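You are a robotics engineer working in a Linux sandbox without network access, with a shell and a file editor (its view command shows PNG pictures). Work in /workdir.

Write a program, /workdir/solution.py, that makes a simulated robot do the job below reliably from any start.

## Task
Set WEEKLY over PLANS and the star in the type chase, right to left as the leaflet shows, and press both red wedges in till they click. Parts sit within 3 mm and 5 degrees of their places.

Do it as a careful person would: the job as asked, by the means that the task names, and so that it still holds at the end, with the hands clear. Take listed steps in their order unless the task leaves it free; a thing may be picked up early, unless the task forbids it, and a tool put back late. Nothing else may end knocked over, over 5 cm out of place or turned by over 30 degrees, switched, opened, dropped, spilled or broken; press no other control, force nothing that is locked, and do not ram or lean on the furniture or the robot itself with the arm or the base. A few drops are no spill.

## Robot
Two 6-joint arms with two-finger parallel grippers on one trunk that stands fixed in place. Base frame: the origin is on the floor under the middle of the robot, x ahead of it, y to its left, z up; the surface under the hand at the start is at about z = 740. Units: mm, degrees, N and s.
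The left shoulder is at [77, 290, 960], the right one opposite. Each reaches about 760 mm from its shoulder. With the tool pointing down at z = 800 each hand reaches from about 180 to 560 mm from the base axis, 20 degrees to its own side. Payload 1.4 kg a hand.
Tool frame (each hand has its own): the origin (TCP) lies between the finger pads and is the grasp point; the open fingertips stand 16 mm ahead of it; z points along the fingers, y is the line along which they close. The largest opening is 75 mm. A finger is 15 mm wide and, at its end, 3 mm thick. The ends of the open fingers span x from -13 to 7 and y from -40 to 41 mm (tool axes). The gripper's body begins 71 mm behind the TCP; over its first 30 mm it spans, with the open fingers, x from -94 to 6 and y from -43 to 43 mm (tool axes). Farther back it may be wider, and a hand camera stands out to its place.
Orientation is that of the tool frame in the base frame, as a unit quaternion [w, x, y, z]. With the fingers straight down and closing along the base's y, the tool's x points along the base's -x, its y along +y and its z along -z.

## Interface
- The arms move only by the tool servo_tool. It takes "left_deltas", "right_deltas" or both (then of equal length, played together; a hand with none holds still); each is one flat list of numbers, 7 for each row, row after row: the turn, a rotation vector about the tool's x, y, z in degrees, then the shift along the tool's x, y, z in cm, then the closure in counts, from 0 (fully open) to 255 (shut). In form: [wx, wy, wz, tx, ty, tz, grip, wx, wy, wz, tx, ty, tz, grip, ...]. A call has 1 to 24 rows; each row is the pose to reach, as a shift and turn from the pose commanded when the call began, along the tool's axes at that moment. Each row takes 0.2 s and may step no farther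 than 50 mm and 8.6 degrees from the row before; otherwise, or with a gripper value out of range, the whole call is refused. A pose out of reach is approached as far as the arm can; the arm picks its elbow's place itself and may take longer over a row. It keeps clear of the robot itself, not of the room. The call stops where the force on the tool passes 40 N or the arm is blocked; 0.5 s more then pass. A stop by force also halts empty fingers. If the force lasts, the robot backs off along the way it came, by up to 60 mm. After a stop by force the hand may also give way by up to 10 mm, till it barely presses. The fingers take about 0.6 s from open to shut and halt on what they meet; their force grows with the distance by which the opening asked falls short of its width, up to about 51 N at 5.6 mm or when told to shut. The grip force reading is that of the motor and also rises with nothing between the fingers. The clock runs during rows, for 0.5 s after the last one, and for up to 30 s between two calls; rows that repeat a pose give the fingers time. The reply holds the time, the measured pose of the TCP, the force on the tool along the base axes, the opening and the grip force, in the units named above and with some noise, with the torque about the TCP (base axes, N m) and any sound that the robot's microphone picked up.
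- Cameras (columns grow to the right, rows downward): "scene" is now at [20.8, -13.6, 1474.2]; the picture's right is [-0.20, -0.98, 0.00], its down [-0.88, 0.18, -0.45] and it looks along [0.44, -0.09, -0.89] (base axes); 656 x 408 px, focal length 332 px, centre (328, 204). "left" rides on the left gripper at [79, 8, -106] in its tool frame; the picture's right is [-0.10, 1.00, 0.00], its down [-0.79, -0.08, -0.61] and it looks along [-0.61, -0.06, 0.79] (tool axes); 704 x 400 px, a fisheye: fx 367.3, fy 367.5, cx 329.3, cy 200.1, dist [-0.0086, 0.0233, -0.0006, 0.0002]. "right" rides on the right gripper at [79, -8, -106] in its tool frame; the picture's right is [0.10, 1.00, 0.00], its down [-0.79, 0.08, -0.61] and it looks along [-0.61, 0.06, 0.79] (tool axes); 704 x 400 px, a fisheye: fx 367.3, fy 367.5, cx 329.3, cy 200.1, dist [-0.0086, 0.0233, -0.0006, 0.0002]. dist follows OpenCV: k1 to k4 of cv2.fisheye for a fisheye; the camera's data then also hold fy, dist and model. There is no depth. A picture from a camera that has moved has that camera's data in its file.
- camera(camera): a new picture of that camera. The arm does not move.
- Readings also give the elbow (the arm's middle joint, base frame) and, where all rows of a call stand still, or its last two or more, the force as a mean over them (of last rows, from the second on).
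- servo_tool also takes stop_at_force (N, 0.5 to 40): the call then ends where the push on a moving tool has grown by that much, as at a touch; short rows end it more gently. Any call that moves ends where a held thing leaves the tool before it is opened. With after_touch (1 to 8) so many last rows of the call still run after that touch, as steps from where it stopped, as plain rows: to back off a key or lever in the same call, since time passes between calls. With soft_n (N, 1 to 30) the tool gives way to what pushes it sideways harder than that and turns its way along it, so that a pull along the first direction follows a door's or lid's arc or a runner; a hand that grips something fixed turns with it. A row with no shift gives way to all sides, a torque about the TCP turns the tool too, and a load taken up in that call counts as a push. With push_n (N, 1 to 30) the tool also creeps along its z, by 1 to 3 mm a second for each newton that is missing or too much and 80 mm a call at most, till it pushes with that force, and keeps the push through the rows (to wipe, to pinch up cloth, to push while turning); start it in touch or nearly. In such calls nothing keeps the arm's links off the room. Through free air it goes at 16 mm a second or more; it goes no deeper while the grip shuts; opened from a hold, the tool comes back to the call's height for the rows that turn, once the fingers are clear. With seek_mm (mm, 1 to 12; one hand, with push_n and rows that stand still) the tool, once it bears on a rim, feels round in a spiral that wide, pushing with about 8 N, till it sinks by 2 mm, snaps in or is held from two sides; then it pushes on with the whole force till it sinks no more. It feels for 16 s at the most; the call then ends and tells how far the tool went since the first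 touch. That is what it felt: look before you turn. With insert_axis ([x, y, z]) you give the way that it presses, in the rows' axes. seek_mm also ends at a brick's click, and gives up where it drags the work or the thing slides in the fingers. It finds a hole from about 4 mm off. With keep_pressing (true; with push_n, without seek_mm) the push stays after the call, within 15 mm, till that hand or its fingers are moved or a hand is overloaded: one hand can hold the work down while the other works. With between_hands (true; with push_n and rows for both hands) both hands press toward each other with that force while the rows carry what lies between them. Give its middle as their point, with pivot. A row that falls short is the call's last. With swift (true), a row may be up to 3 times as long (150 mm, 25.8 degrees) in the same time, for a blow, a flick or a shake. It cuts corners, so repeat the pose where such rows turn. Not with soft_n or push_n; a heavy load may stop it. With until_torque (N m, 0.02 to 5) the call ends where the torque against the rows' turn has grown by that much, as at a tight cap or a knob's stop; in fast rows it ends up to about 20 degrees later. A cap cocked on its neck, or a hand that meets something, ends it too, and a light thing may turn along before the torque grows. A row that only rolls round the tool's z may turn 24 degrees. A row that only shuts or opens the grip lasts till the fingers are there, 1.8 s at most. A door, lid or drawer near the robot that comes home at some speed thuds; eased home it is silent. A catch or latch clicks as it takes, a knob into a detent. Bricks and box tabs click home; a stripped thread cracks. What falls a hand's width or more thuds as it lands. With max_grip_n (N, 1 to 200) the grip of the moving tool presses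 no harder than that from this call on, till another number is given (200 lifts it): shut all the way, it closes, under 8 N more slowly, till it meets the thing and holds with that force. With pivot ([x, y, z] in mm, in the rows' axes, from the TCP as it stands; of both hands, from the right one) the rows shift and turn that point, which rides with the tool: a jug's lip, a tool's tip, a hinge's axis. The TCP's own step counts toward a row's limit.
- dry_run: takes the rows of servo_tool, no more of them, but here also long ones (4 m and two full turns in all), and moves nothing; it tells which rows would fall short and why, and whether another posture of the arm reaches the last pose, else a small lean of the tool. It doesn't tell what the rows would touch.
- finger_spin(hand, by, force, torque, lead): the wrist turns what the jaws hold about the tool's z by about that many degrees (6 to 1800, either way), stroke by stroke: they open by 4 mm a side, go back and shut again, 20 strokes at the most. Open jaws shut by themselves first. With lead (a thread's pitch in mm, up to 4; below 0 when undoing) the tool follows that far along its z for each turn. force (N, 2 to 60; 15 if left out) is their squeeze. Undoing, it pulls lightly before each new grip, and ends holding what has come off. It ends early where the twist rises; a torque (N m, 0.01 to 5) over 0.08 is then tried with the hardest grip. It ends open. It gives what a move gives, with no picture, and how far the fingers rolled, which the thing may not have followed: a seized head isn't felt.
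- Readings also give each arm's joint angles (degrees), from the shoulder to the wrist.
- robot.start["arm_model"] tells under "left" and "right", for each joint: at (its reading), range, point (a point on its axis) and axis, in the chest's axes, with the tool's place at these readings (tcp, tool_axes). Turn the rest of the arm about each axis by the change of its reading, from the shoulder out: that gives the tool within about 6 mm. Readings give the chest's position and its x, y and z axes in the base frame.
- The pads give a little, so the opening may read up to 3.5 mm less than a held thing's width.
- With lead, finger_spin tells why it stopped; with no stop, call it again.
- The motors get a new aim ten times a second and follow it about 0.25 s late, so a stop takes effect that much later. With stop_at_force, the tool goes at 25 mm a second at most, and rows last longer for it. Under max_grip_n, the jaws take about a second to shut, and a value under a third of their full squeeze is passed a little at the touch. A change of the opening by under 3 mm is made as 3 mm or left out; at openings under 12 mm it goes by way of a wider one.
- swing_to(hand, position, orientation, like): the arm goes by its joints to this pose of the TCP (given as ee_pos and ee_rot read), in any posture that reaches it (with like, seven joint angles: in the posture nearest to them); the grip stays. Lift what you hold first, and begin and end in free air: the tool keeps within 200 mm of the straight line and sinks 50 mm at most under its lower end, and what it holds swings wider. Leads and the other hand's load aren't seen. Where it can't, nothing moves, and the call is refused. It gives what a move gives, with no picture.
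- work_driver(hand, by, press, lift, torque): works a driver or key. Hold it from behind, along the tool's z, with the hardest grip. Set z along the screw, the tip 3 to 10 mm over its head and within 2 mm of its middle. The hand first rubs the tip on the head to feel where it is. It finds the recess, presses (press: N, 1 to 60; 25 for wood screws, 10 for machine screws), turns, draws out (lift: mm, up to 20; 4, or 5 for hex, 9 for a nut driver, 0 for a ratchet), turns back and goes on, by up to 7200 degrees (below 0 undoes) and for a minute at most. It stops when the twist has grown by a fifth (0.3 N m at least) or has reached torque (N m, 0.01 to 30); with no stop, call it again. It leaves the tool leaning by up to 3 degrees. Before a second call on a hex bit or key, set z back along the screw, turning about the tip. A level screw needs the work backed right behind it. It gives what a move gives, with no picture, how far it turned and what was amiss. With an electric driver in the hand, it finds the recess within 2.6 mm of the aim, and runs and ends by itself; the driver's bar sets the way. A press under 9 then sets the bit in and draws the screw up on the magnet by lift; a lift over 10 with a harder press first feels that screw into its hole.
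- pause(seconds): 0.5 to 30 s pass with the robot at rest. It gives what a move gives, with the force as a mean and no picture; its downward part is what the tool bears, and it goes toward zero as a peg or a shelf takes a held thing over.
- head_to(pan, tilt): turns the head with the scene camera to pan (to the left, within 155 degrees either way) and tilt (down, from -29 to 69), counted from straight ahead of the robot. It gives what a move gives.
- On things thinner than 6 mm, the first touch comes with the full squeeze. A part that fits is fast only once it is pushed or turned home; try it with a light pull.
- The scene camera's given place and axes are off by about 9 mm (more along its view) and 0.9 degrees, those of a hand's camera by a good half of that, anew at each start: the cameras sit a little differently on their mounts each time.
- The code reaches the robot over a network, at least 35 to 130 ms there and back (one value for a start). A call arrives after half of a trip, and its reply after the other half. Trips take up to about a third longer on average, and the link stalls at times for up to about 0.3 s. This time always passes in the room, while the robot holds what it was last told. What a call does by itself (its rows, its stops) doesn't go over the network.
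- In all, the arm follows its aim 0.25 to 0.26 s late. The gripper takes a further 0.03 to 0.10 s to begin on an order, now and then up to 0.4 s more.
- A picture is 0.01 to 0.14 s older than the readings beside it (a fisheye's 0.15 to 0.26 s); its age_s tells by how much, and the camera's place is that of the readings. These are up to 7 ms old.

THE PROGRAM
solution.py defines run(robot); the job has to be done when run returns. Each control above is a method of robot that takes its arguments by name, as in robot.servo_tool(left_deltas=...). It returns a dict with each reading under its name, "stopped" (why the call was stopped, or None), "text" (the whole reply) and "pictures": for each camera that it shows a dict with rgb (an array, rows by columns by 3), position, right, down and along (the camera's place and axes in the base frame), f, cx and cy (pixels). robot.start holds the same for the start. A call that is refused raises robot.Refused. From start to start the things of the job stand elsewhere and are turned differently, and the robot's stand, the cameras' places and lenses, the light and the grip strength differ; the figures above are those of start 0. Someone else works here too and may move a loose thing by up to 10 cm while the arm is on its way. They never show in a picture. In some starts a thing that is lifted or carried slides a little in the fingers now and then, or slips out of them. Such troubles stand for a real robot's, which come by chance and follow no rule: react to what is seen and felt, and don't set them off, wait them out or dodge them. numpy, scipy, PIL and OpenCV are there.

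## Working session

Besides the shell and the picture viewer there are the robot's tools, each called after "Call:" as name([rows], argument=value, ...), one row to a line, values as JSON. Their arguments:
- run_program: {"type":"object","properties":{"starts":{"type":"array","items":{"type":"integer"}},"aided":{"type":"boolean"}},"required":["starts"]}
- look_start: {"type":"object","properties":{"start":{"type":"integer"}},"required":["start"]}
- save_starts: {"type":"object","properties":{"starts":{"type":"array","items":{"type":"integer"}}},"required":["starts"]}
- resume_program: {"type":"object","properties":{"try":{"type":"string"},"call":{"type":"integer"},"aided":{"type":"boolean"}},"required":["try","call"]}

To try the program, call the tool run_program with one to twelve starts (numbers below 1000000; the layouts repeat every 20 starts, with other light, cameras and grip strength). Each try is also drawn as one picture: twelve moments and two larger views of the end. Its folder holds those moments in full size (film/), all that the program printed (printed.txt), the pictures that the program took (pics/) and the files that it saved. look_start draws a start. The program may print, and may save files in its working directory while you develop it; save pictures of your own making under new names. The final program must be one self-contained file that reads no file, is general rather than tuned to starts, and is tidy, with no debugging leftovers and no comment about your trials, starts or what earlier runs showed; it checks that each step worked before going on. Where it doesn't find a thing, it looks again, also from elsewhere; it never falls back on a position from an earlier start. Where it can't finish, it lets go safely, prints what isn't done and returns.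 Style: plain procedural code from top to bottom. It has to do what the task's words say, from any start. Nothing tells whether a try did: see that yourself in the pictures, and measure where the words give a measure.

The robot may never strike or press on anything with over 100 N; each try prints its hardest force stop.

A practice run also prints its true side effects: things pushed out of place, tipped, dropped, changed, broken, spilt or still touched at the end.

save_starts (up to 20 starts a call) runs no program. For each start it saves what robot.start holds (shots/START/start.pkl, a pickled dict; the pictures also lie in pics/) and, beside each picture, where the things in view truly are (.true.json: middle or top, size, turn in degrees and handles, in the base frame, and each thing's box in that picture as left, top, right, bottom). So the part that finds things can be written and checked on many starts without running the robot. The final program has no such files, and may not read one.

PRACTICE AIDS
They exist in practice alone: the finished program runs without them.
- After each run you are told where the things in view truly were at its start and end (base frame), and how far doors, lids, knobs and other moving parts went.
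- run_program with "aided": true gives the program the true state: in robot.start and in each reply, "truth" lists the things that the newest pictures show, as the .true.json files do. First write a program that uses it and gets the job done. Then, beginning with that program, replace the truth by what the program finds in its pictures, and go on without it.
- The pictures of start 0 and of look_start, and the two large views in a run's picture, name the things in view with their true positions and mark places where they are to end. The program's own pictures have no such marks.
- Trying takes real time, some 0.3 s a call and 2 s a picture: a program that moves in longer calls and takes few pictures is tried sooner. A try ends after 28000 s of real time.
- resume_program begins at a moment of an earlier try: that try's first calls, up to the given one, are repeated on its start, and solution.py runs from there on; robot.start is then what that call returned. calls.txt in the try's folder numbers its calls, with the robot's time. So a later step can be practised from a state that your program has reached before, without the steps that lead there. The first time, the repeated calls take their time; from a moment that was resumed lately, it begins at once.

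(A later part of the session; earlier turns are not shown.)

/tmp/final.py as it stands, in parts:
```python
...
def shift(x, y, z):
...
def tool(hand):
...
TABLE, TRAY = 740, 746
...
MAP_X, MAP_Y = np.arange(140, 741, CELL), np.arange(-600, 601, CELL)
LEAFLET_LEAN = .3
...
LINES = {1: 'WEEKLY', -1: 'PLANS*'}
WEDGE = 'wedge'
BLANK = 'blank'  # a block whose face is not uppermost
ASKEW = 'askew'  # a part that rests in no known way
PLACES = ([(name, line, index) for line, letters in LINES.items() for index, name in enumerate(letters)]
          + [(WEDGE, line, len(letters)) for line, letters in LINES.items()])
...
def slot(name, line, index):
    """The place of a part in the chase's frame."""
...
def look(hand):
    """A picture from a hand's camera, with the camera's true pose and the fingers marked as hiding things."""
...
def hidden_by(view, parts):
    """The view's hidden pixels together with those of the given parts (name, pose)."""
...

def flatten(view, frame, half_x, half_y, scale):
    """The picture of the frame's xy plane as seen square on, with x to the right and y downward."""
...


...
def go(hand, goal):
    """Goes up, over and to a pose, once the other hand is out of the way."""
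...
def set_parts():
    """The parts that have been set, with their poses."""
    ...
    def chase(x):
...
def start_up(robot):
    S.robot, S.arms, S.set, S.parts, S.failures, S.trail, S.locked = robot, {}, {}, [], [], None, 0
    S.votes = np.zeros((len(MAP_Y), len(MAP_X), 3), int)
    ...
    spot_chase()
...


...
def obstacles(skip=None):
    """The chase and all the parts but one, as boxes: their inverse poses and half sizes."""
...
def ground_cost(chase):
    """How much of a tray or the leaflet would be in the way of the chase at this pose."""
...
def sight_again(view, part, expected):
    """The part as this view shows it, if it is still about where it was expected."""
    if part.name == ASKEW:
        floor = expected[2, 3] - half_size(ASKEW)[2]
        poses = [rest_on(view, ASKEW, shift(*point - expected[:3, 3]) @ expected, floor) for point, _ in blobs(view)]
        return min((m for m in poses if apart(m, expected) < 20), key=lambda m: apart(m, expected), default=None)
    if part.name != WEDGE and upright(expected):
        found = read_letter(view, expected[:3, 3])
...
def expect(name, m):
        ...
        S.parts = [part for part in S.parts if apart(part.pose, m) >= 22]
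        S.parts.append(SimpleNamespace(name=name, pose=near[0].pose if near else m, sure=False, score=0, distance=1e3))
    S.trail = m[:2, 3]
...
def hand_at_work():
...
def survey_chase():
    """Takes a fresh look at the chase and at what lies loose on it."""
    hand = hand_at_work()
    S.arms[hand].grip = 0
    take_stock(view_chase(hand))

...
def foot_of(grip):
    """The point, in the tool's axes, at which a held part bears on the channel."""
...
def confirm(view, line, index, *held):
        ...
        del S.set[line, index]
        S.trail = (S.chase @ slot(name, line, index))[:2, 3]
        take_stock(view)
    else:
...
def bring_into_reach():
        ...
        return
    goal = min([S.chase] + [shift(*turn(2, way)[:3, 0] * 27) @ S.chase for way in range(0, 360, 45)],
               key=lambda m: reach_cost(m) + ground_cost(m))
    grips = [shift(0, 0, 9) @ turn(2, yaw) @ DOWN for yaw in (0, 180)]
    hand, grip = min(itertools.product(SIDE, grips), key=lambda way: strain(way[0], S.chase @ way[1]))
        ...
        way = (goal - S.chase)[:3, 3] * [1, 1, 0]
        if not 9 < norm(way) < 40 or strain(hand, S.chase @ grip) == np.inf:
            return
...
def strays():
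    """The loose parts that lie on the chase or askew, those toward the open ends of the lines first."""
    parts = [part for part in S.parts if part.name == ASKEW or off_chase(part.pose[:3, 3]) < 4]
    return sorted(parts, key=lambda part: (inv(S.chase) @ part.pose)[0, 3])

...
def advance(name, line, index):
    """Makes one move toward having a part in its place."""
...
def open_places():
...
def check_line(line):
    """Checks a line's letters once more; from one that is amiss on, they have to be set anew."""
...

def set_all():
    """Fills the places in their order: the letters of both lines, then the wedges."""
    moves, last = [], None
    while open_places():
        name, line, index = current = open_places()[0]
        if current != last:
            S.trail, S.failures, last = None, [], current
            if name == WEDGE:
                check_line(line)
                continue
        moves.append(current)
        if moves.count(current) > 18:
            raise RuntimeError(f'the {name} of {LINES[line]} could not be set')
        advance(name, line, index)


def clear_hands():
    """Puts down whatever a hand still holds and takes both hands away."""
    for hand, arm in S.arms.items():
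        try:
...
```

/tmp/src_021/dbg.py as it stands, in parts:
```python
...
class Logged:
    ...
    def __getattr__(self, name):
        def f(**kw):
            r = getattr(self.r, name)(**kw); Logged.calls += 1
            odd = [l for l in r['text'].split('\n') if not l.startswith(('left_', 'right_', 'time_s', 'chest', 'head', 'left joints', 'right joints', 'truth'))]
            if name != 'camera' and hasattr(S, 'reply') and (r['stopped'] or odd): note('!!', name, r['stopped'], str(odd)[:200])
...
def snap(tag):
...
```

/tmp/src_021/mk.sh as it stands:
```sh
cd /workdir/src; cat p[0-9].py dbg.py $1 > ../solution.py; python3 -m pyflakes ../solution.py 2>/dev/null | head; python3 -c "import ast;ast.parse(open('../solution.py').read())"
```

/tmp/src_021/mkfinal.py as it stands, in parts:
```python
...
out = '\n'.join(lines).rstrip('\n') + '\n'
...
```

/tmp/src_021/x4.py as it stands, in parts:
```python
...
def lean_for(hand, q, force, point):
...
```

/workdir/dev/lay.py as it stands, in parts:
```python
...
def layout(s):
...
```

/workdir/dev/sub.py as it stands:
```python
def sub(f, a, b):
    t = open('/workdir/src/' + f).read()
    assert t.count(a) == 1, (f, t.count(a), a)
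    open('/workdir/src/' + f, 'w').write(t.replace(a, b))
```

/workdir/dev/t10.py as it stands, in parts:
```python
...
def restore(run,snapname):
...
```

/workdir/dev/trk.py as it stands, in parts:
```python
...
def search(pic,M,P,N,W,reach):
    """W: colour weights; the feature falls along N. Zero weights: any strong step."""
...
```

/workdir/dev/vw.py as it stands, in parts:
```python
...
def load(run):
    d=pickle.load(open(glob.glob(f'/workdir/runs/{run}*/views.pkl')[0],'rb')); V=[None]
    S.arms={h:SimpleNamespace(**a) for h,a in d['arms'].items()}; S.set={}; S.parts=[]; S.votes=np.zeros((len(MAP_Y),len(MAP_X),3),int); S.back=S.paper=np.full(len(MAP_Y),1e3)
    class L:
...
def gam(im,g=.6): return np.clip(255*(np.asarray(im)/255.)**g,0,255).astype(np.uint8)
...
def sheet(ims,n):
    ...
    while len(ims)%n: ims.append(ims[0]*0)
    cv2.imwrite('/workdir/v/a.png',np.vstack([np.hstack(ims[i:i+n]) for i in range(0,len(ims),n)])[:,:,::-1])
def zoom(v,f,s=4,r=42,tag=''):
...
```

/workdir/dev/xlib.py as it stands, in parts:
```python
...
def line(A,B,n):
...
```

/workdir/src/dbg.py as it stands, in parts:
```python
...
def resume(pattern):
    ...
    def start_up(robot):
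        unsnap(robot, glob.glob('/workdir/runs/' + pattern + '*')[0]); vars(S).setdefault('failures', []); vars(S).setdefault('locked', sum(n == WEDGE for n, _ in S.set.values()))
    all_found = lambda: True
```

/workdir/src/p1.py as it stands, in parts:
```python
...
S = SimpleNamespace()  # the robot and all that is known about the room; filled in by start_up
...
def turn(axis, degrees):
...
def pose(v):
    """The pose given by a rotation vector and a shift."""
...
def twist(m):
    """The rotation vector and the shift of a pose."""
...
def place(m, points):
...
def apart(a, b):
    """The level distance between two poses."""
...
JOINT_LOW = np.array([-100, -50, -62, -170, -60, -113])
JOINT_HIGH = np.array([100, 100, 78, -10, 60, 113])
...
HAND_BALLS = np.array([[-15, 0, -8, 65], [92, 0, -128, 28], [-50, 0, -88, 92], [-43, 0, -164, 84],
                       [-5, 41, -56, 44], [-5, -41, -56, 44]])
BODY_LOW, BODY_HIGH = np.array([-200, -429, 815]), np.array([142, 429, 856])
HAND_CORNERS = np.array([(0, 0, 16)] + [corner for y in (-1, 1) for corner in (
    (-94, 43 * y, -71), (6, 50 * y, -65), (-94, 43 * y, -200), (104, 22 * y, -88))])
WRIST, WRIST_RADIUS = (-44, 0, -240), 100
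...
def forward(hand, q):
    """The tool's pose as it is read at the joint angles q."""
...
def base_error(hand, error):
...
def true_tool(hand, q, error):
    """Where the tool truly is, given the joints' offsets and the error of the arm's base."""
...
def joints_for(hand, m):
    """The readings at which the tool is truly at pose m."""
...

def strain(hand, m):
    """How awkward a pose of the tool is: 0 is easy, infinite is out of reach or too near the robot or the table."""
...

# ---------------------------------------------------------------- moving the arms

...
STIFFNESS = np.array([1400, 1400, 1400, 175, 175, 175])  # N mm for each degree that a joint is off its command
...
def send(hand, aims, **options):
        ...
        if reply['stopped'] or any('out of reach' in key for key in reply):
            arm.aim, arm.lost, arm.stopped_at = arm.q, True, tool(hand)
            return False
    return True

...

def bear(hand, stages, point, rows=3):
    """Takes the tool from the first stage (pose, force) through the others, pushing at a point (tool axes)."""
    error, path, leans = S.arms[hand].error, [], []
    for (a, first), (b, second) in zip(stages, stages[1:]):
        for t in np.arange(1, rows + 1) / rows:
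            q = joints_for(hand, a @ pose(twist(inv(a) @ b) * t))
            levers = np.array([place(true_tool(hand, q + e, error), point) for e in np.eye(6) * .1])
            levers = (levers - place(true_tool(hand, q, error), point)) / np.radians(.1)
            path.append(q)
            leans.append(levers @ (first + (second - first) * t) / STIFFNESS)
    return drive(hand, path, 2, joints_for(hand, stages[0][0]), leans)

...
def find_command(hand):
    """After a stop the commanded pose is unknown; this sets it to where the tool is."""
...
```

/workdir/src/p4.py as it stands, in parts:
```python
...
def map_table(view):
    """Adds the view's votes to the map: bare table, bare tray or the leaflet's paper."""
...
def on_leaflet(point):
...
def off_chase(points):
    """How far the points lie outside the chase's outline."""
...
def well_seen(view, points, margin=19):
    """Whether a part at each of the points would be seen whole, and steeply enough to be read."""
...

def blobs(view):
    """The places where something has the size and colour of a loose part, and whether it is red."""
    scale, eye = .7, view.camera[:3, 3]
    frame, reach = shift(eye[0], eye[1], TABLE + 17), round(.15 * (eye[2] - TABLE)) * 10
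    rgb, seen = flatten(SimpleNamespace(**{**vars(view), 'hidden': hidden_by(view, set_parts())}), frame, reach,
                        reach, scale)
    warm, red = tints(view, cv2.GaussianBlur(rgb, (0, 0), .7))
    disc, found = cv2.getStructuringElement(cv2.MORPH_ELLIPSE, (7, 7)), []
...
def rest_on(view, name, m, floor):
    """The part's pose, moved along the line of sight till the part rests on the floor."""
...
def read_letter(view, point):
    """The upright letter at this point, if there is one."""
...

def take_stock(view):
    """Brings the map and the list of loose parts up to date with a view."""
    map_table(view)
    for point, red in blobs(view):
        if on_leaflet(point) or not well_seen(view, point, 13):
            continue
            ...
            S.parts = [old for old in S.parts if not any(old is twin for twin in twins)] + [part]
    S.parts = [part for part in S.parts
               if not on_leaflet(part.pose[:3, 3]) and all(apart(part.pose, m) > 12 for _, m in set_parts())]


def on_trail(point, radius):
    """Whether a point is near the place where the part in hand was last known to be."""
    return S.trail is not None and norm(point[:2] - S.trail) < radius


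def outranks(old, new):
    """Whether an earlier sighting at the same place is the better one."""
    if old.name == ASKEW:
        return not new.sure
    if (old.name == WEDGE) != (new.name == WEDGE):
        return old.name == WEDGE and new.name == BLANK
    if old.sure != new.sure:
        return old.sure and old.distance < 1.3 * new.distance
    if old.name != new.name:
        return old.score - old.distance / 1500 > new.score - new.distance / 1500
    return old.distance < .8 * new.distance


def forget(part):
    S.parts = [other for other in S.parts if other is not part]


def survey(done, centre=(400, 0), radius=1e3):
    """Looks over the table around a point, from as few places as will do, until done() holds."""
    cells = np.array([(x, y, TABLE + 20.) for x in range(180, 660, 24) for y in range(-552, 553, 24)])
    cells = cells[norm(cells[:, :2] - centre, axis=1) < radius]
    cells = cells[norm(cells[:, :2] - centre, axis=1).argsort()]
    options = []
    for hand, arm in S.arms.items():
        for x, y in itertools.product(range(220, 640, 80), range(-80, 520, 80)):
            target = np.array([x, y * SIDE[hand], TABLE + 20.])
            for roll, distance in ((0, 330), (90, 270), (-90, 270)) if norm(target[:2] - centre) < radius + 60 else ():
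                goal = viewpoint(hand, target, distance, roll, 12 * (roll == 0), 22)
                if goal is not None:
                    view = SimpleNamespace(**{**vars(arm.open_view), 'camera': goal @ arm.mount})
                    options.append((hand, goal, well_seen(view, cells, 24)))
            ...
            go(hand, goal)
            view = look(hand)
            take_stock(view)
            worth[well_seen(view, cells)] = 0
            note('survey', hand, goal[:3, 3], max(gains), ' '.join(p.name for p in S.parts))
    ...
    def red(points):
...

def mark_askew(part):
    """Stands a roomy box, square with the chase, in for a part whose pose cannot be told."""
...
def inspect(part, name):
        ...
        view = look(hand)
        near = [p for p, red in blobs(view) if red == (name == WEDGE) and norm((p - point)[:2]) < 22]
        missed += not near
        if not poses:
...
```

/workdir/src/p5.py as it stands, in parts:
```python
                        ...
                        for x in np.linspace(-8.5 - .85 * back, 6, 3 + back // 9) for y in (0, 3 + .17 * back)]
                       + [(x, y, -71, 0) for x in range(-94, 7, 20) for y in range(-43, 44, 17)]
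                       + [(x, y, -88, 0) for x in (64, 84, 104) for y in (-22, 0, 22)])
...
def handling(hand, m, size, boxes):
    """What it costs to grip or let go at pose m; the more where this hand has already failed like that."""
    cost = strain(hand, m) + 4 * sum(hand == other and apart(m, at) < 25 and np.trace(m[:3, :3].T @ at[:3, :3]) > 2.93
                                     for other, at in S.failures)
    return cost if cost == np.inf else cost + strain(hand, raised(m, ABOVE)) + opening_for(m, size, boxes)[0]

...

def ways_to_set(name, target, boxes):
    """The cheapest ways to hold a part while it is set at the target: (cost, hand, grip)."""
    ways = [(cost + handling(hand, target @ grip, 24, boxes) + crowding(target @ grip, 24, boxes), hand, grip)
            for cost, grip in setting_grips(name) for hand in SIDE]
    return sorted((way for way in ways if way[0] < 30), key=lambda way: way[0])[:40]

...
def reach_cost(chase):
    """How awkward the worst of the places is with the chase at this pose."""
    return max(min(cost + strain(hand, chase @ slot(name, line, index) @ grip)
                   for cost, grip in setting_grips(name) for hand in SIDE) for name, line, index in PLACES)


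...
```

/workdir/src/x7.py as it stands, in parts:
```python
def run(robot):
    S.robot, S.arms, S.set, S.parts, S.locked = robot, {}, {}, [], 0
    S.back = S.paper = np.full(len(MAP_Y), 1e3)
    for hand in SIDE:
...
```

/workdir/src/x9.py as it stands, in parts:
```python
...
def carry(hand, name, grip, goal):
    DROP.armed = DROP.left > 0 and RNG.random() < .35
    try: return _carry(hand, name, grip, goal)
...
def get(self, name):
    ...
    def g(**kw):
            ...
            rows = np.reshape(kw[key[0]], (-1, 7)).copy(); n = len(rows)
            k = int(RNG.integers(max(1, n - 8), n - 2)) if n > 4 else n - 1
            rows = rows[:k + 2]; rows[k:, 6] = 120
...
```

Call:
resume_program(try="022_start63", call=91, aided=true)

```text
start 63: the program ran to its end; ended at 227 s after 7 calls; force stops 0; side effects: none; picture: runs/024_start63/film.png
truly, at the start (base frame, mm): type chase middle [278.0, 25.0, 750.0], turned 55.0 degrees; letter w type block middle [317.0, 431.0, 758.0], turned 62.0 degrees; letter e type block middle [382.0, -230.0, 758.0], turned 84.0 degrees; letter e type block middle [289.0, 227.0, 758.0], turned 116.0 degrees; letter k type block middle [289.0, -297.0, 758.0], turned 142.0 degrees; letter l type block middle [400.0, -179.0, 758.0], turned -19.0 degrees; letter y type block middle [453.0, 376.0, 758.0], turned -129.0 degrees; letter p type block middle [465.0, 309.0, 758.0], turned 71.0 degrees; letter l type block middle [224.0, -193.0, 758.0], turned 45.0 degrees; letter a type block middle [335.0, -278.0, 758.0], turned -139.0 degrees; letter n type block middle [417.0, 324.0, 758.0], turned -67.0 degrees; letter s type block middle [276.0, -173.0, 758.0], turned -177.0 degrees; star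 type block middle [337.0, 309.0, 758.0], turned 6.0 degrees; locking wedge middle [291.0, 345.0, 756.0], turned -131.0 degrees; locking wedge middle [270.0, 264.0, 756.0], turned -86.0 degrees; first type tray middle [344.0, 340.0, 745.0], turned -86.0 degrees
truly, at the end (base frame, mm): type chase middle [307.0, 24.0, 750.0], turned 55.0 degrees; letter e type block middle [382.0, -230.0, 758.0], turned 84.0 degrees; letter e type block middle [289.0, 227.0, 758.0], turned 116.0 degrees; letter k type block middle [289.0, -297.0, 758.0], turned 142.0 degrees; letter l type block middle [400.0, -179.0, 758.0], turned -19.0 degrees; letter p type block middle [465.0, 309.0, 758.0], turned 71.0 degrees; letter l type block middle [224.0, -193.0, 758.0], turned 45.0 degrees; letter a type block middle [335.0, -278.0, 758.0], turned -139.0 degrees; letter n type block middle [417.0, 324.0, 758.0], turned -67.0 degrees; letter s type block middle [276.0, -173.0, 758.0], turned -177.0 degrees; star type block middle [337.0, 309.0, 758.0], turned 6.0 degrees; locking wedge middle [270.0, 264.0, 756.0], turned -86.0 degrees; letter r type block middle [253.0, -352.0, 758.0], turned -89.0 degrees; letter m type block middle [340.0, -213.0, 758.0], turned -95.0 degrees; second type tray middle [335.0, -285.0, 745.0], turned -94.0 degrees; type leaflet middle [604.0, 27.0, 873.0], turned -90.0 degrees
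```

```bash
cd /workdir/dev; cat > t21.py <<'E'
from vw import *
V=load('024_start63'); v=V[len(V)-1]; s=4
# picture as seen square on in the plane y = -19 (the near finger's inner face)
fr=v.tool@shift(-40,-19,-55)@np.array([[0,1,0,0],[0,0,1,0],[1,0,0,0],[0,0,0,1.]])
rgb,_=flatten(v,fr,100,80,6); im=gam(rgb,.5).copy()
for x in range(-120,41,20): cv2.line(im,(0,(x+40+80)*6),(12,(x+40+80)*6),(255,0,0)); cv2.putText(im,'x%d'%x,(14,(x+120)*6+4),0,.4,(255,0,0))
for z in range(-140,41,20): cv2.putText(im,'z%d'%z,((z+155)*6-10,12),0,.4,(255,0,0))
for x in range(-120,41,10):
    for z in range(-150,41,10): cv2.circle(im,((z+155)*6,(x+120)*6),1 if x%20 or z%20 else 2,(255,0,255),-1)
cv2.imwrite('/workdir/v/a.png',im[:,:,::-1]); print(inv(v.tool)@v.camera)
E
python3 t21.py
```

```text
[[   0.3     0.95    0.05  -82.87]
 [  -0.26    0.03    0.97 -236.82]
 [   0.92   -0.3     0.25  -35.97]
 [   0.      0.      0.      1.  ]]
```

View /workdir/v/a.png

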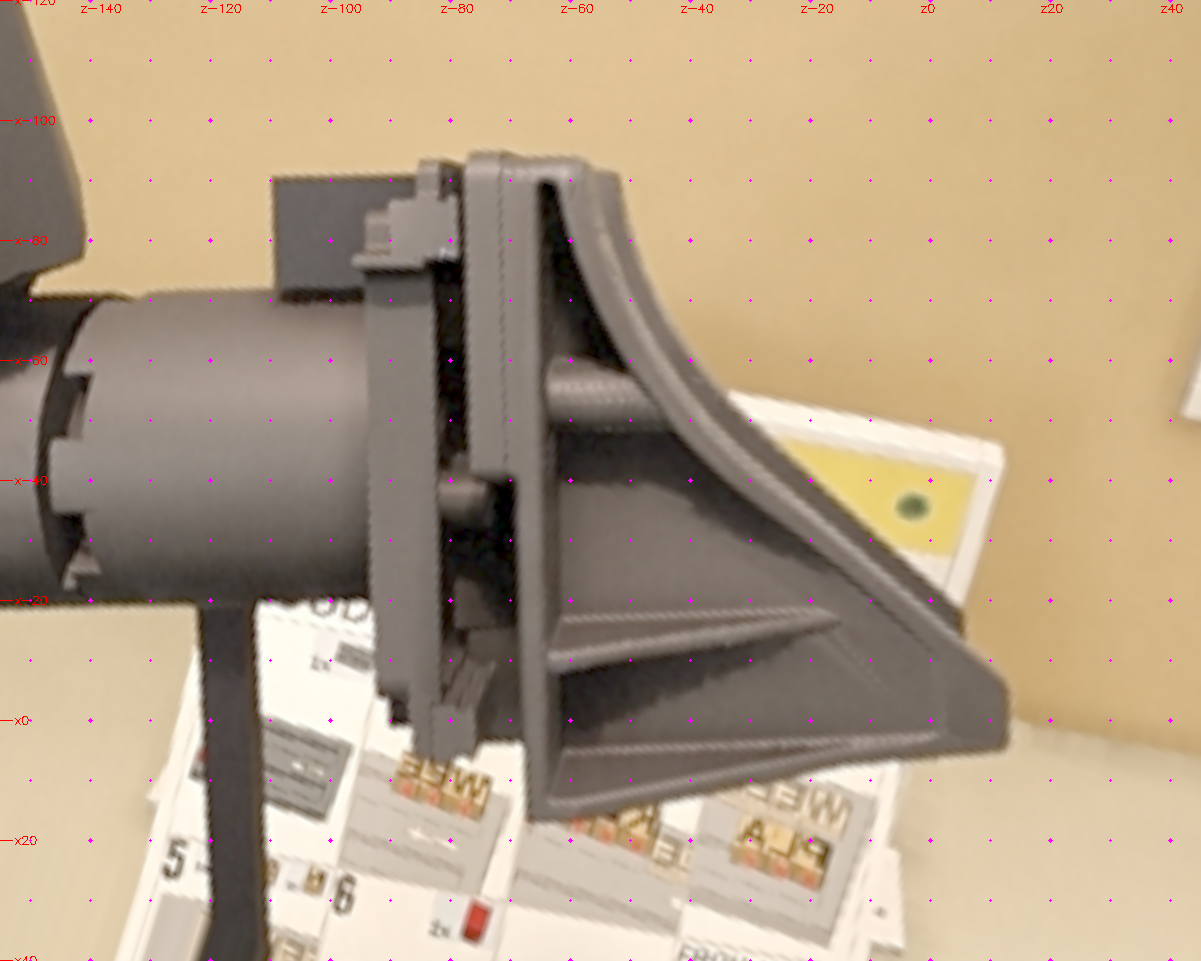

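```bash
cd /workdir; python3 - <<'E'
import sys,re,glob; sys.path.insert(0,'dev')
from sub import sub
sub('p1.py', "(-94, 43 * y, -71), (6, 50 * y, -65)", "(-94, 43 * y, -52), (6, 50 * y, -65)")
t=open('src/p1.py').read(); a,b=t.index('def strain(hand, m):'),t.index('# ---------------------------------------------------------------- moving the arms')
t=t[:a]+'''def cramp(hand, q):
    """How near a posture is to the joints' ends or the robot's body: 0 is far from them, infinite is too near."""
    spare = np.minimum(q - JOINT_LOW, JOINT_HIGH - q)
    if spare.min() < 0:
        return np.inf
    balls = place(forward(hand, q), HAND_BALLS[:, :3])
    room = (norm(balls - np.clip(balls, BODY_LOW, BODY_HIGH), axis=1) - HAND_BALLS[:, 3]).min()
    if room < 9:
        return np.inf
    return (np.maximum(0, 1 - spare / [10, 10, 25, 8, 10, 8]) ** 2).sum() * 3 + max(0, 1 - room / 28) * 4


def strain(hand, m):
    """How awkward a pose of the tool is for the arm, or how near the table or the leaflet; infinite is impossible."""
    cost = cramp(hand, joints_for(hand, m))
    if cost == np.inf:
        return cost
    corners = place(m, HAND_CORNERS)
    height = corners[1:, 2].min() - TABLE
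    x, y, z = np.vstack([corners, place(m, WRIST) + [WRIST_RADIUS, 0, 0]]).T
    too_far = (x - np.interp(y, MAP_Y, S.back) - LEAFLET_LEAN * (z - TABLE)).max()
    return np.inf if height < 12 else cost + max(0, 38 - height) / 12 + max(0, too_far + 12) ** 2 / 50


'''+t[b:]
open('src/p1.py','w').write(t)
sub('p1.py', '''            arm.aim, arm.lost, arm.stopped_at = arm.q, True, tool(hand)
            return False
''', '''            arm.aim, arm.stopped_at = arm.q, tool(hand)
            if not reply['stopped']:
                find_command(hand)
            arm.lost = True
            return False
''')
sub('p1.py', '''def bear(hand, stages, point, rows=3):
    """Takes the tool from the first stage (pose, force) through the others, pushing at a point (tool axes)."""
    error, path, leans = S.arms[hand].error, [], []
    for (a, first), (b, second) in zip(stages, stages[1:]):
        for t in np.arange(1, rows + 1) / rows:
            q = joints_for(hand, a @ pose(twist(inv(a) @ b) * t))
            levers = np.array([place(true_tool(hand, q + e, error), point) for e in np.eye(6) * .1])
            levers = (levers - place(true_tool(hand, q, error), point)) / np.radians(.1)
            path.append(q)
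            leans.append(levers @ (first + (second - first) * t) / STIFFNESS)
''', '''def lean_for(hand, q, point, force):
    """How far the commands have to lie beyond the joint angles for a point (tool axes) to push with a force."""
    levers = np.array([place(forward(hand, q + e), point) for e in np.eye(6) * .1]) - place(forward(hand, q), point)
    return levers / np.radians(.1) @ force / STIFFNESS


def bear(hand, stages, point, rows=3):
    """Takes the tool from the first stage (pose, force) through the others, pushing at a point (tool axes)."""
    path, leans = [], []
    for (a, first), (b, second) in zip(stages, stages[1:]):
        for t in np.arange(1, rows + 1) / rows:
            path.append(joints_for(hand, a @ pose(twist(inv(a) @ b) * t)))
            leans.append(lean_for(hand, path[-1], point, first + (second - first) * t))
''')
E
grep -n "lean_for" src/*.py | head
```

```text
src/p1.py:232:def lean_for(hand, q, point, force):
src/p1.py:244:            leans.append(lean_for(hand, path[-1], point, first + (second - first) * t))
src/x4.py:12:def lean_for(hand, q, force, point):
src/x4.py:41:        aim = q + SAG + lean_for(hand, q, target[:3, :3] @ f, point)
```

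```bash
cd /workdir; python3 - <<'E'
import sys,re,glob; sys.path.insert(0,'dev')
from sub import sub
sub('p1.py', '''    levers = np.array([place(forward(hand, q + e), point) for e in np.eye(6) * .1]) - place(forward(hand, q), point)
    return levers / np.radians(.1) @ force / STIFFNESS
''', '''    points = np.array([place(true_tool(hand, q + e, S.arms[hand].error), point) for e in np.eye(7, 6) * .1])
    return (points[:6] - points[6]) / np.radians(.1) @ force / STIFFNESS
''')
sub('p5.py', '''                       + [(x, y, -71, 0) for x in''', '''                       + [(x, side * y, z, side / 2) for x, z in ((-60, -37), (-76, -46), (-94, -52))
                          for side in (-1, 1) for y in (0, 12, 24)]
                       + [(x, y, -71, 0) for x in''')
sub('p5.py', '''    """What it costs to grip or let go at pose m; the more where this hand has already failed like that."""
    cost = strain(hand, m) + 4 * sum(hand == other and apart(m, at) < 25 and np.trace(m[:3, :3].T @ at[:3, :3]) > 2.93
                                     for other, at in S.failures)
''', '''    """What it costs to grip or let go at pose m; the more, the oftener a hand has already failed like that."""
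    failed = [other for other, at in S.failures if apart(m, at) < 25 and np.trace(m[:3, :3].T @ at[:3, :3]) > 2.85]
    cost = strain(hand, m) + 2 * len(failed) ** 2 + 2 * failed.count(hand)
''')
sub('p5.py', '''def ways_to_set(name, target, boxes):
    """The cheapest ways to hold a part while it is set at the target: (cost, hand, grip)."""
    ways = [(cost + handling(hand, target @ grip, 24, boxes) + crowding(target @ grip, 24, boxes), hand, grip)
            for cost, grip in setting_grips(name) for hand in SIDE]
''', '''def pressing(name, hand, m):
    """The cost of the posture that is commanded when a wedge is pressed home from pose m."""
    if name != WEDGE:
        return 0
    q = joints_for(hand, m)
    return min(8, cramp(hand, q + lean_for(hand, q, (0, 0, 20), [0, 0, -25])))


def ways_to_set(name, target, boxes):
    """The cheapest ways to hold a part while it is set at the target: (cost, hand, grip)."""
    ways = [(cost + handling(hand, target @ grip, 24, boxes) + crowding(target @ grip, 24, boxes)
             + pressing(name, hand, target @ grip), hand, grip) for cost, grip in setting_grips(name) for hand in SIDE]
''')
sub('p5.py', '''    return max(min(cost + strain(hand, chase @ slot(name, line, index) @ grip)
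                   for cost, grip in setting_grips(name) for hand in SIDE) for name, line, index in PLACES)
''', '''    targets = [(name, chase @ slot(name, line, index)) for name, line, index in PLACES]
    return max(min(cost + strain(hand, m @ grip) + pressing(name, hand, m @ grip)
                   for cost, grip in setting_grips(name) for hand in SIDE) for name, m in targets)
''')
E
cat > dev/t20.py <<'E'
from vw import *
from lay import layout
load('019_start41'); S.failures=[]
for arm in S.arms.values(): arm.error=np.r_[.15,.9,0,0,0,0,0,-.95,0,0,0,0]
for h,arm in S.arms.items(): arm.base_inverse=inv(base_error(h,arm.error))
for s in range(20):
    L=layout(s); c=[x for x in L if x[0]=='chase'][0]; S.chase=shift(c[1][0],c[1][1],760)@turn(2,c[2]); S.set={}
    S.back=np.where(abs(MAP_Y-S.chase[1,3])<220,S.chase[0,3]+125,740)
    t=time.time(); r=reach_cost(S.chase); print(s,np.round(c[1][:2]),round(c[2]),np.round(r,1),'%.1fs'%(time.time()-t), [round(reach_cost(shift(d,0,0)@S.chase),1) for d in (15,27,35)] if r>3 else '')
E
cd dev; export OMP_NUM_THREADS=1; python3 t20.py
```

```text
0 [412. -48.] -42 0.5 0.3s 
1 [389. -29.] -55 0.0 0.3s 
2 [349. -45.] -110 0.0 0.3s 
3 [278.  25.] 55 8.4 0.3s [np.float64(2.4), np.float64(0.7), np.float64(1.0)]
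4 [304.  50.] -28 2.0 0.3s 
5 [402. -39.] 173 1.5 0.3s 
6 [461.  31.] -171 2.0 0.2s 
7 [375. -50.] 170 1.5 0.3s 
8 [472. -39.] 147 2.2 0.3s 
9 [393. -19.] -34 0.8 0.3s 
10 [380.  -7.] 39 0.5 0.3s 
11 [382.  36.] -108 0.0 0.3s 
12 [402. -83.] -173 1.5 0.3s 
13 [315. -48.] 111 0.0 0.3s 
14 [447. -52.] 54 1.5 0.3s 
15 [351.  15.] 177 1.1 0.3s 
16 [352.  -5.] 28 1.0 0.3s 
17 [515. -86.] -12 2.4 0.3s 
18 [487. -88.] 145 2.0 0.3s 
19 [414.  33.] 7 1.0 0.3s 
```

```bash
cd /workdir/dev; cat > t22.py <<'E'
from t10 import *
restore('022_start43','wedge16'); S.failures=[]
print(S.arms['left'].error, S.arms['right'].error)
T=S.chase@slot(WEDGE,1,6)
for c,h,g in ways_to_set(WEDGE,T,obstacles())[:8]:
    m=T@g; q=joints_for(h,m); out=[]
    for f in 0,17,22,27:
        qq=q+lean_for(h,q,foot_of(g),[0,0,-f]); balls=place(forward(h,qq),HAND_BALLS[:,:3]); r=(norm(balls-np.clip(balls,BODY_LOW,BODY_HIGH),axis=1)-HAND_BALLS[:,3]); out.append((r.argmin(),round(r.min())))
    print('%.1f'%c,h,m[:3,2].round(2),m[:2,0].round(1),q.round(),qq.round(),forward(h,qq)[:3,3].round(),[(int(a),b) for a,b in out],'%.1f'%pressing(WEDGE,h,m))
E
python3 t22.py
```

```text
[ 0.15  0.62  0.48  2.1   0.42  0.85  0.19 -0.37 -0.   11.25 -1.46 -0.1 ] [ 0.14  1.32  1.36  4.19 -0.48 -3.76  0.09 -1.44  0.34 26.62 -2.83 -0.86]
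4.8 left [-0.29 -0.41 -0.86] [-0.5 -0.7] [-44.  34.  32. -74. -31.  98.] [-44.  40.  36. -71. -15.  98.] [215.  34. 717.] [(4, 30), (4, 22), (4, 23), (4, 25)] 0.4
5.8 right [-0.12 -0.18 -0.98] [-0.6 -0.8] [ 60.  44.   1. -39.   3.  -2.] [ 60.  50.   4. -53.   2.  -2.] [238.  20. 727.] [(4, 15), (4, 21), (4, 25), (1, 24)] 0.2
7.5 left [-0.18 -0.26 -0.95] [-0.6 -0.8] [-48.  30.  30. -68. -19. 101.] [-48.  37.  34. -64.  -6. 101.] [216.  39. 726.] [(4, 27), (4, 17), (4, 16), (1, 12)] 2.1
7.7 right [-0.06 -0.09 -0.99] [-0.6 -0.8] [ 60.  39.   9. -48.   2.  -2.] [ 60.  45.  12. -57.   1.  -2.] [229.   6. 734.] [(4, 12), (4, 13), (4, 14), (1, 12)] 1.9
7.8 right [-0.18 -0.26 -0.95] [-0.6 -0.8] [ 60.  50.  -6. -31.   3.  -2.] [ 60.  56.  -4. -48.   2.  -2.] [245.  30. 717.] [(4, 18), (4, 28), (4, 34), (1, 34)] 0.0
8.3 left [-0.18 -0.26 -0.95] [-0.6 -0.8] [-47.  30.  31. -67. -19. 101.] [-47.  36.  34. -64.  -5. 101.] [219.  44. 728.] [(4, 30), (4, 20), (4, 18), (1, 15)] 1.7
8.4 right [-0.18 -0.26 -0.95] [-0.6 -0.8] [ 59.  50.  -8. -30.   3.  -2.] [ 60.  56.  -6. -47.   2.  -2.] [249.  36. 719.] [(4, 20), (4, 31), (4, 37), (1, 38)] 0.0
8.7 left [-0.24 -0.34 -0.91] [-0.5 -0.7] [-45.  31.  32. -70. -25.  99.] [-45.  37.  35. -67.  -9.  98.] [221.  44. 723.] [(4, 32), (4, 24), (4, 23), (1, 22)] 0.6
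```

```bash
cd /workdir; python3 - <<'E'
import sys,re,glob; sys.path.insert(0,'dev')
from sub import sub
sub('p6.py', '''    goal = min([S.chase] + [shift(*turn(2, way)[:3, 0] * 27) @ S.chase for way in range(0, 360, 45)],
               key=lambda m: reach_cost(m) + ground_cost(m))
''', '''    goals = [shift(*turn(2, way)[:3, 0] * distance) @ S.chase for way in range(0, 360, 45) for distance in (24, 34)]
    goal = min([S.chase] + goals, key=lambda m: reach_cost(m) + ground_cost(m) + apart(m, S.chase) / 30)
''')
sub('p6.py', "if not 9 < norm(way) < 40 or", "if not 9 < norm(way) < 42 or")
# blobs past known parts
sub('p4.py', '''def blobs(view):
    """The places where something has the size and colour of a loose part, and whether it is red."""
''', '''def blobs(view, known=()):
    """The places where something other than the known parts has the size and colour of one, and whether it is red."""
''')
sub('p4.py', '''    rgb, seen = flatten(SimpleNamespace(**{**vars(view), 'hidden': hidden_by(view, set_parts())}), frame, reach,
                        reach, scale)
''', '''    hidden = hidden_by(view, set_parts() + [(part.name, part.pose) for part in known])
    rgb, seen = flatten(SimpleNamespace(**{**vars(view), 'hidden': hidden}), frame, reach, reach, scale)
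''')
t=open('src/p4.py').read(); a,b=t.index('def take_stock(view):'),t.index('def outranks(')
t=t[:a]+'''def on_trail(point, radius):
    """Whether a point is near the place where the part in hand was last known to be."""
    return S.trail is not None and norm(point[:2] - S.trail) < radius


def identify(view, point, red):
    """The part that a blob is, if any; after a mishap, a block may also lie askew on the chase or where it fell."""
    if on_leaflet(point) or not well_seen(view, point, 13):
        return None
    part = rough_box(view, WEDGE, point) if red else read_letter(view, point) or rough_box(view, BLANK, point)
    likely = part.name != BLANK or part.share > .36 or S.mishap and (off_chase(point) < 12 or on_trail(point, 70))
    return part if likely and well_seen(view, part.pose[:3, 3], 15) else None


def parts_in(view):
    """The loose parts in a view; blocks that touch make one blob, so the letters read are taken out for a second go."""
    found = [identify(view, point, red) for point, red in blobs(view)]
    letters = [part for part in found if part and part.sure]
    found += [identify(view, point, red) for point, red in blobs(view, letters)
              if any(16 < norm((point - part.pose[:3, 3])[:2]) < 38 for part in letters)]
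    return [part for part in found if part]


def take_stock(view):
    """Brings the map and the list of loose parts up to date with a view."""
    map_table(view)
    for part in parts_in(view):
        twins = [old for old in S.parts if apart(old.pose, part.pose) < 16]
        if not any(outranks(old, part) for old in twins):
            S.parts = [old for old in S.parts if not any(old is twin for twin in twins)] + [part]
    S.parts = [part for part in S.parts
               if not on_leaflet(part.pose[:3, 3]) and all(apart(part.pose, m) > 12 for _, m in set_parts())]


'''+t[b:]
open('src/p4.py','w').write(t)
sub('p4.py', '''        near = [p for p, red in blobs(view) if red == (name == WEDGE) and norm((p - point)[:2]) < 22]
''', '''        near = [p for p, red in blobs(view, [other for other in S.parts if other.sure])
                if red == (name == WEDGE) and norm((p - point)[:2]) < 22]
''')
sub('p3.py', "S.robot, S.arms, S.set, S.parts, S.failures, S.trail, S.locked = robot, {}, {}, [], [], None, 0",
    "S.robot, S.arms, S.set, S.parts, S.locked = robot, {}, {}, [], 0\n    S.trail, S.failures, S.mishap = None, [], False")
sub('p6.py', '''    """Takes a fresh look at the chase and at what lies loose on it."""
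    hand = hand_at_work()
    S.arms[hand].grip = 0
''', '''    """After a mishap, takes a fresh look at the chase and at what lies loose on it."""
    hand = hand_at_work()
    S.arms[hand].grip, S.mishap = 0, True
''')
sub('p6.py', '''        S.trail = (S.chase @ slot(name, line, index))[:2, 3]
''', '''        S.trail, S.mishap = (S.chase @ slot(name, line, index))[:2, 3], True
''')
sub('p6.py', '''    parts = [part for part in S.parts if part.name == ASKEW or off_chase(part.pose[:3, 3]) < 4]
''', '''    parts = [part for part in S.parts
             if part.name == ASKEW or off_chase(part.pose[:3, 3]) < 4 and (part.sure or S.mishap)]
''')
sub('p6.py', '''            S.trail, S.failures, last = None, [], current
            if name == WEDGE:
                check_line(line)
                continue
''', '''            last = current
            if not strays() or not any(part.sure for part in strays()):
                pass
''')
t=open('src/p6.py').read(); a,b=t.index('def set_all():'),t.index('def clear_hands(')
t=t[:a]+'''def set_all():
    """Fills the places in their order: the letters of both lines, then the wedges."""
    moves = []
    while open_places():
        name, line, index = current = open_places()[0]
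        if name == WEDGE and moves[-1:] != [current]:
            check_line(line)
        moves.append(current)
        if moves.count(current) > 24:
            raise RuntimeError(f'the {name} of {LINES[line]} could not be set')
        snap(name.replace('*', 'star') + str(line * 10 + line * index)) if moves.count(current) == 1 else 0
        if open_places()[0] == current:
            advance(name, line, index)
        if (line, index) in S.set:
            S.trail, S.failures, S.mishap = None, [], False
            S.parts = [part for part in S.parts if part.name != BLANK or part.share > .36]


'''+t[b:]
open('src/p6.py','w').write(t)
sub('p6.py', "S.parts.append(SimpleNamespace(name=name, pose=near[0].pose if near else m, sure=False, score=0, distance=1e3))",
  "S.parts.append(SimpleNamespace(name=name, pose=near[0].pose if near else m, sure=False, share=1, score=0,\n                                       distance=1e3))")
sub('p6.py', "for point, _ in blobs(view)]\n        return min(", "\n                 for point, _ in blobs(view, [other for other in S.parts if other.sure and other is not part])]\n        return min(")
sub('p6.py', "floor) \n                 for point", "floor)\n                 for point")
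E
python3 src/mkfinal.py /tmp/final.py; sed -i "s/vars(S).setdefault('failures', \[\]);/vars(S).setdefault('failures', []); vars(S).setdefault('mishap', False);/" src/dbg.py; sed -i "s/S.set={}; S.parts=\[\];/S.set={}; S.parts=[]; S.trail=None; S.mishap=False;/" dev/vw.py
cat > dev/t23.py <<'E'
from t10 import *
import json
# parts found in the survey views, first pass against both passes
for run,sn,ids in [('022_start49','K13',range(45,100))]:
    V=restore(run,sn); S.mishap=False; S.trail=None
    for i in ids:
        v=V[i]
        if not hasattr(v,'hand'): continue
        print(i,' '.join('%s(%d,%d %.2f)'%(p.name,*p.pose[:2,3],p.share) for p in parts_in(v) if norm(p.pose[:2,3]-[390,-260])<50))
E
cd dev; export OMP_NUM_THREADS=1; python3 t23.py | awk 'NF>1'
```

```text
1895 lines
45 L(394,-276 0.49) blank(390,-256 0.50)
46 L(394,-276 0.46) blank(391,-256 0.50)
47 L(396,-275 0.66) T(396,-269 0.39)
51 L(395,-275 0.42)
54 L(394,-276 0.64) blank(392,-255 0.38)
67 L(393,-276 0.48) blank(390,-256 0.44)
68 L(394,-276 0.48) blank(390,-256 0.47)
69 L(395,-275 0.68) blank(390,-255 0.44)
75 L(391,-276 0.50)
77 L(394,-274 0.47)
84 L(393,-274 0.62)
87 L(396,-275 0.46) blank(394,-254 0.49)
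97 L(392,-275 0.45)
99 L(394,-273 0.66)
```

```bash
cd /workdir; python3 - <<'E'
import sys,re,glob; sys.path.insert(0,'dev')
from sub import sub
sub('p2.py', '''def flatten(view,''', '''def without(view, parts):
    """The view with the given parts (name, pose) hidden."""
    return SimpleNamespace(**{**vars(view), 'hidden': hidden_by(view, parts)})


def flatten(view,''')
sub('p4.py', '''def blobs(view, known=()):
    """The places where something other than the known parts has the size and colour of one, and whether it is red."""
''', '''def blobs(view):
    """The places where something has the size and colour of a loose part, and whether it is red."""
''')
sub('p4.py', '''    hidden = hidden_by(view, set_parts() + [(part.name, part.pose) for part in known])
    rgb, seen = flatten(SimpleNamespace(**{**vars(view), 'hidden': hidden}), frame, reach, reach, scale)
''', '''    rgb, seen = flatten(without(view, set_parts()), frame, reach, reach, scale)
''')
sub('p4.py', '''    found = [identify(view, point, red) for point, red in blobs(view)]
    letters = [part for part in found if part and part.sure]
    found += [identify(view, point, red) for point, red in blobs(view, letters)
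              if any(16 < norm((point - part.pose[:3, 3])[:2]) < 38 for part in letters)]
    return [part for part in found if part]
''', '''    found = [identify(view, point, red) for point, red in blobs(view)]
    letters = [(part.name, part.pose) for part in found if part and part.sure]
    rest = without(view, letters)
    beside = [identify(rest, point, red) for point, red in blobs(rest)
              if any(apart(shift(*point), m) < 38 for _, m in letters)]
    return [part for part in found if part] + [part for part in beside
                                               if part and all(apart(part.pose, m) > 16 for _, m in letters)]
''')
sub('p4.py', '''        near = [p for p, red in blobs(view, [other for other in S.parts if other.sure])
                if red == (name == WEDGE) and norm((p - point)[:2]) < 22]
        missed += not near
        if not poses:
            if not near or name != WEDGE and read_letter(view, near[0]):
                take_stock(view)
''', '''        whole, view = view, without(view, sure_parts())
        near = [p for p, red in blobs(view) if red == (name == WEDGE) and norm((p - point)[:2]) < 22]
        missed += not near
        if not poses:
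            if not near or name != WEDGE and read_letter(view, near[0]):
                take_stock(whole)
''')
sub('p4.py', '''        view = look(hand)
        whole, view = view, without(view, sure_parts())
''', '''        whole = look(hand)
        view = without(whole, known_near(point))
''')
sub('p4.py', '''def mark_askew(''', '''def known_near(point):
    """The known parts (name, pose) that stand so close to a point that they may touch what lies there."""
    return [(part.name, part.pose) for part in S.parts if part.sure and 14 < apart(part.pose, shift(*point)) < 36]


def mark_askew(''')
sub('p6.py', '''        poses = [rest_on(view, ASKEW, shift(*point - expected[:3, 3]) @ expected, floor)
                 for point, _ in blobs(view, [other for other in S.parts if other.sure and other is not part])]
''', '''        poses = [rest_on(view, ASKEW, shift(*point - expected[:3, 3]) @ expected, floor) for point, _ in blobs(view)]
''')
sub('p6.py', '''    if part.name == ASKEW:
        floor =''', '''    view = without(view, known_near(expected[:3, 3]))
    if part.name == ASKEW:
        floor =''')
E
python3 src/mkfinal.py /tmp/final.py; cd dev; export OMP_NUM_THREADS=1; python3 t23.py | awk 'NF>1'
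cat > t24.py <<'E'
from t10 import *
from lay import layout
run=sys.argv[1]; V=restore(run,'W10'); S.mishap=False; S.trail=None; L=layout(int(run.split('start')[1])%20); out=[]
for l in open(f'/workdir/runs/{run}/notes.txt'):
    if '=====' in l: break
    if ' survey ' in l:
        v=V[int(re.search(r' p(\d+) ',l)[1])]; n=len([1 for p,r in blobs(v) if identify(v,p,r)]); P=parts_in(v)
        for p in P[n:]:
            t=min(L,key=lambda t:norm(p.pose[:2,3]-t[1][:2])); out.append('%s(%.2f)~%s %.0f'%(p.name,p.share,t[0],norm(p.pose[:2,3]-t[1][:2])))
print(run,out)
E
ls ../runs | grep "^019\|^021" | xargs -P 8 -n 1 python3 t24.py
```

```text
1906 lines
45 L(394,-276 0.49) blank(391,-255 0.59)
46 L(394,-276 0.46) blank(390,-256 0.61)
47 L(396,-275 0.66) blank(392,-255 0.47)
51 L(395,-275 0.42)
54 L(394,-276 0.64) blank(392,-256 0.60)
67 L(393,-276 0.48) blank(391,-255 0.57)
68 L(394,-276 0.48) blank(392,-255 0.58)
69 L(395,-275 0.68) blank(390,-255 0.53)
75 L(391,-276 0.50)
77 L(394,-274 0.47)
84 L(393,-274 0.62)
87 L(396,-275 0.46) blank(392,-255 0.56)
97 L(392,-275 0.45)
99 L(394,-273 0.66)
019_start45 []
019_start49 []
019_start41 []
019_start44 []
019_start42 []
019_start43 []
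019_start51 []
019_start52 []
021_start44 []
019_start56 []
019_start54 []
019_start55 []
019_start53 []
021_start57 []
021_start43 []
021_start66 []
021_start62 []
021_start59 []
```

```bash
cd /workdir; sed -i 's/k = int(RNG.integers(max(1, n - 8), n - 2)) if n > 4 else n - 1/k = int(RNG.integers(max(1, n - 8) if RNG.random() < .6 else 1, n - 2)) if n > 4 else n - 1/; s/RNG.random() < .35/RNG.random() < .25/; s/left=5/left=4/' src/x9.py; sed -i "s/'truth'))\]/'truth', 'stops so far'))]/" src/dbg.py; sh src/mk.sh x9.py; cd dev; export OMP_NUM_THREADS=1; python3 t4.py 3,6,17,18
```

```text
3 W:l1 E:l2 E:r4 K:r8:l1 L:r6 Y:l12:r4 P:l10:l1 L:r25 A:r8:l1 N:l1 S:r8:l1 *:l1 w:l19 w:l3 | 3s max 0.4
6 W:l8:l1 E:l1 E:r9:l1 K:r2 L:r10:l2 Y:l13:l3 P:l1 L:r8:l1 A:r8:l1 N:l1 S:r3 *:l2 w:l4 w:l3 | 4s max 0.5
17 W:l11:r3 E:r10:r3 E:l10:r2 K:r2 L:r2 Y:l3 P:l10:r3 L:r11:r2 A:r11:r2 N:l12:r2 S:r1 *:l3 w:r2 w:l4 | 4s max 0.6
18 W:l8:r1 E:r1 E:l14 K:r9:r1 L:r1 Y:l8:r1 P:l2 L:r3 A:r4 N:r3 S:r2 *:r2 w:r2 w:l11:r4 | 4s max 0.6
```

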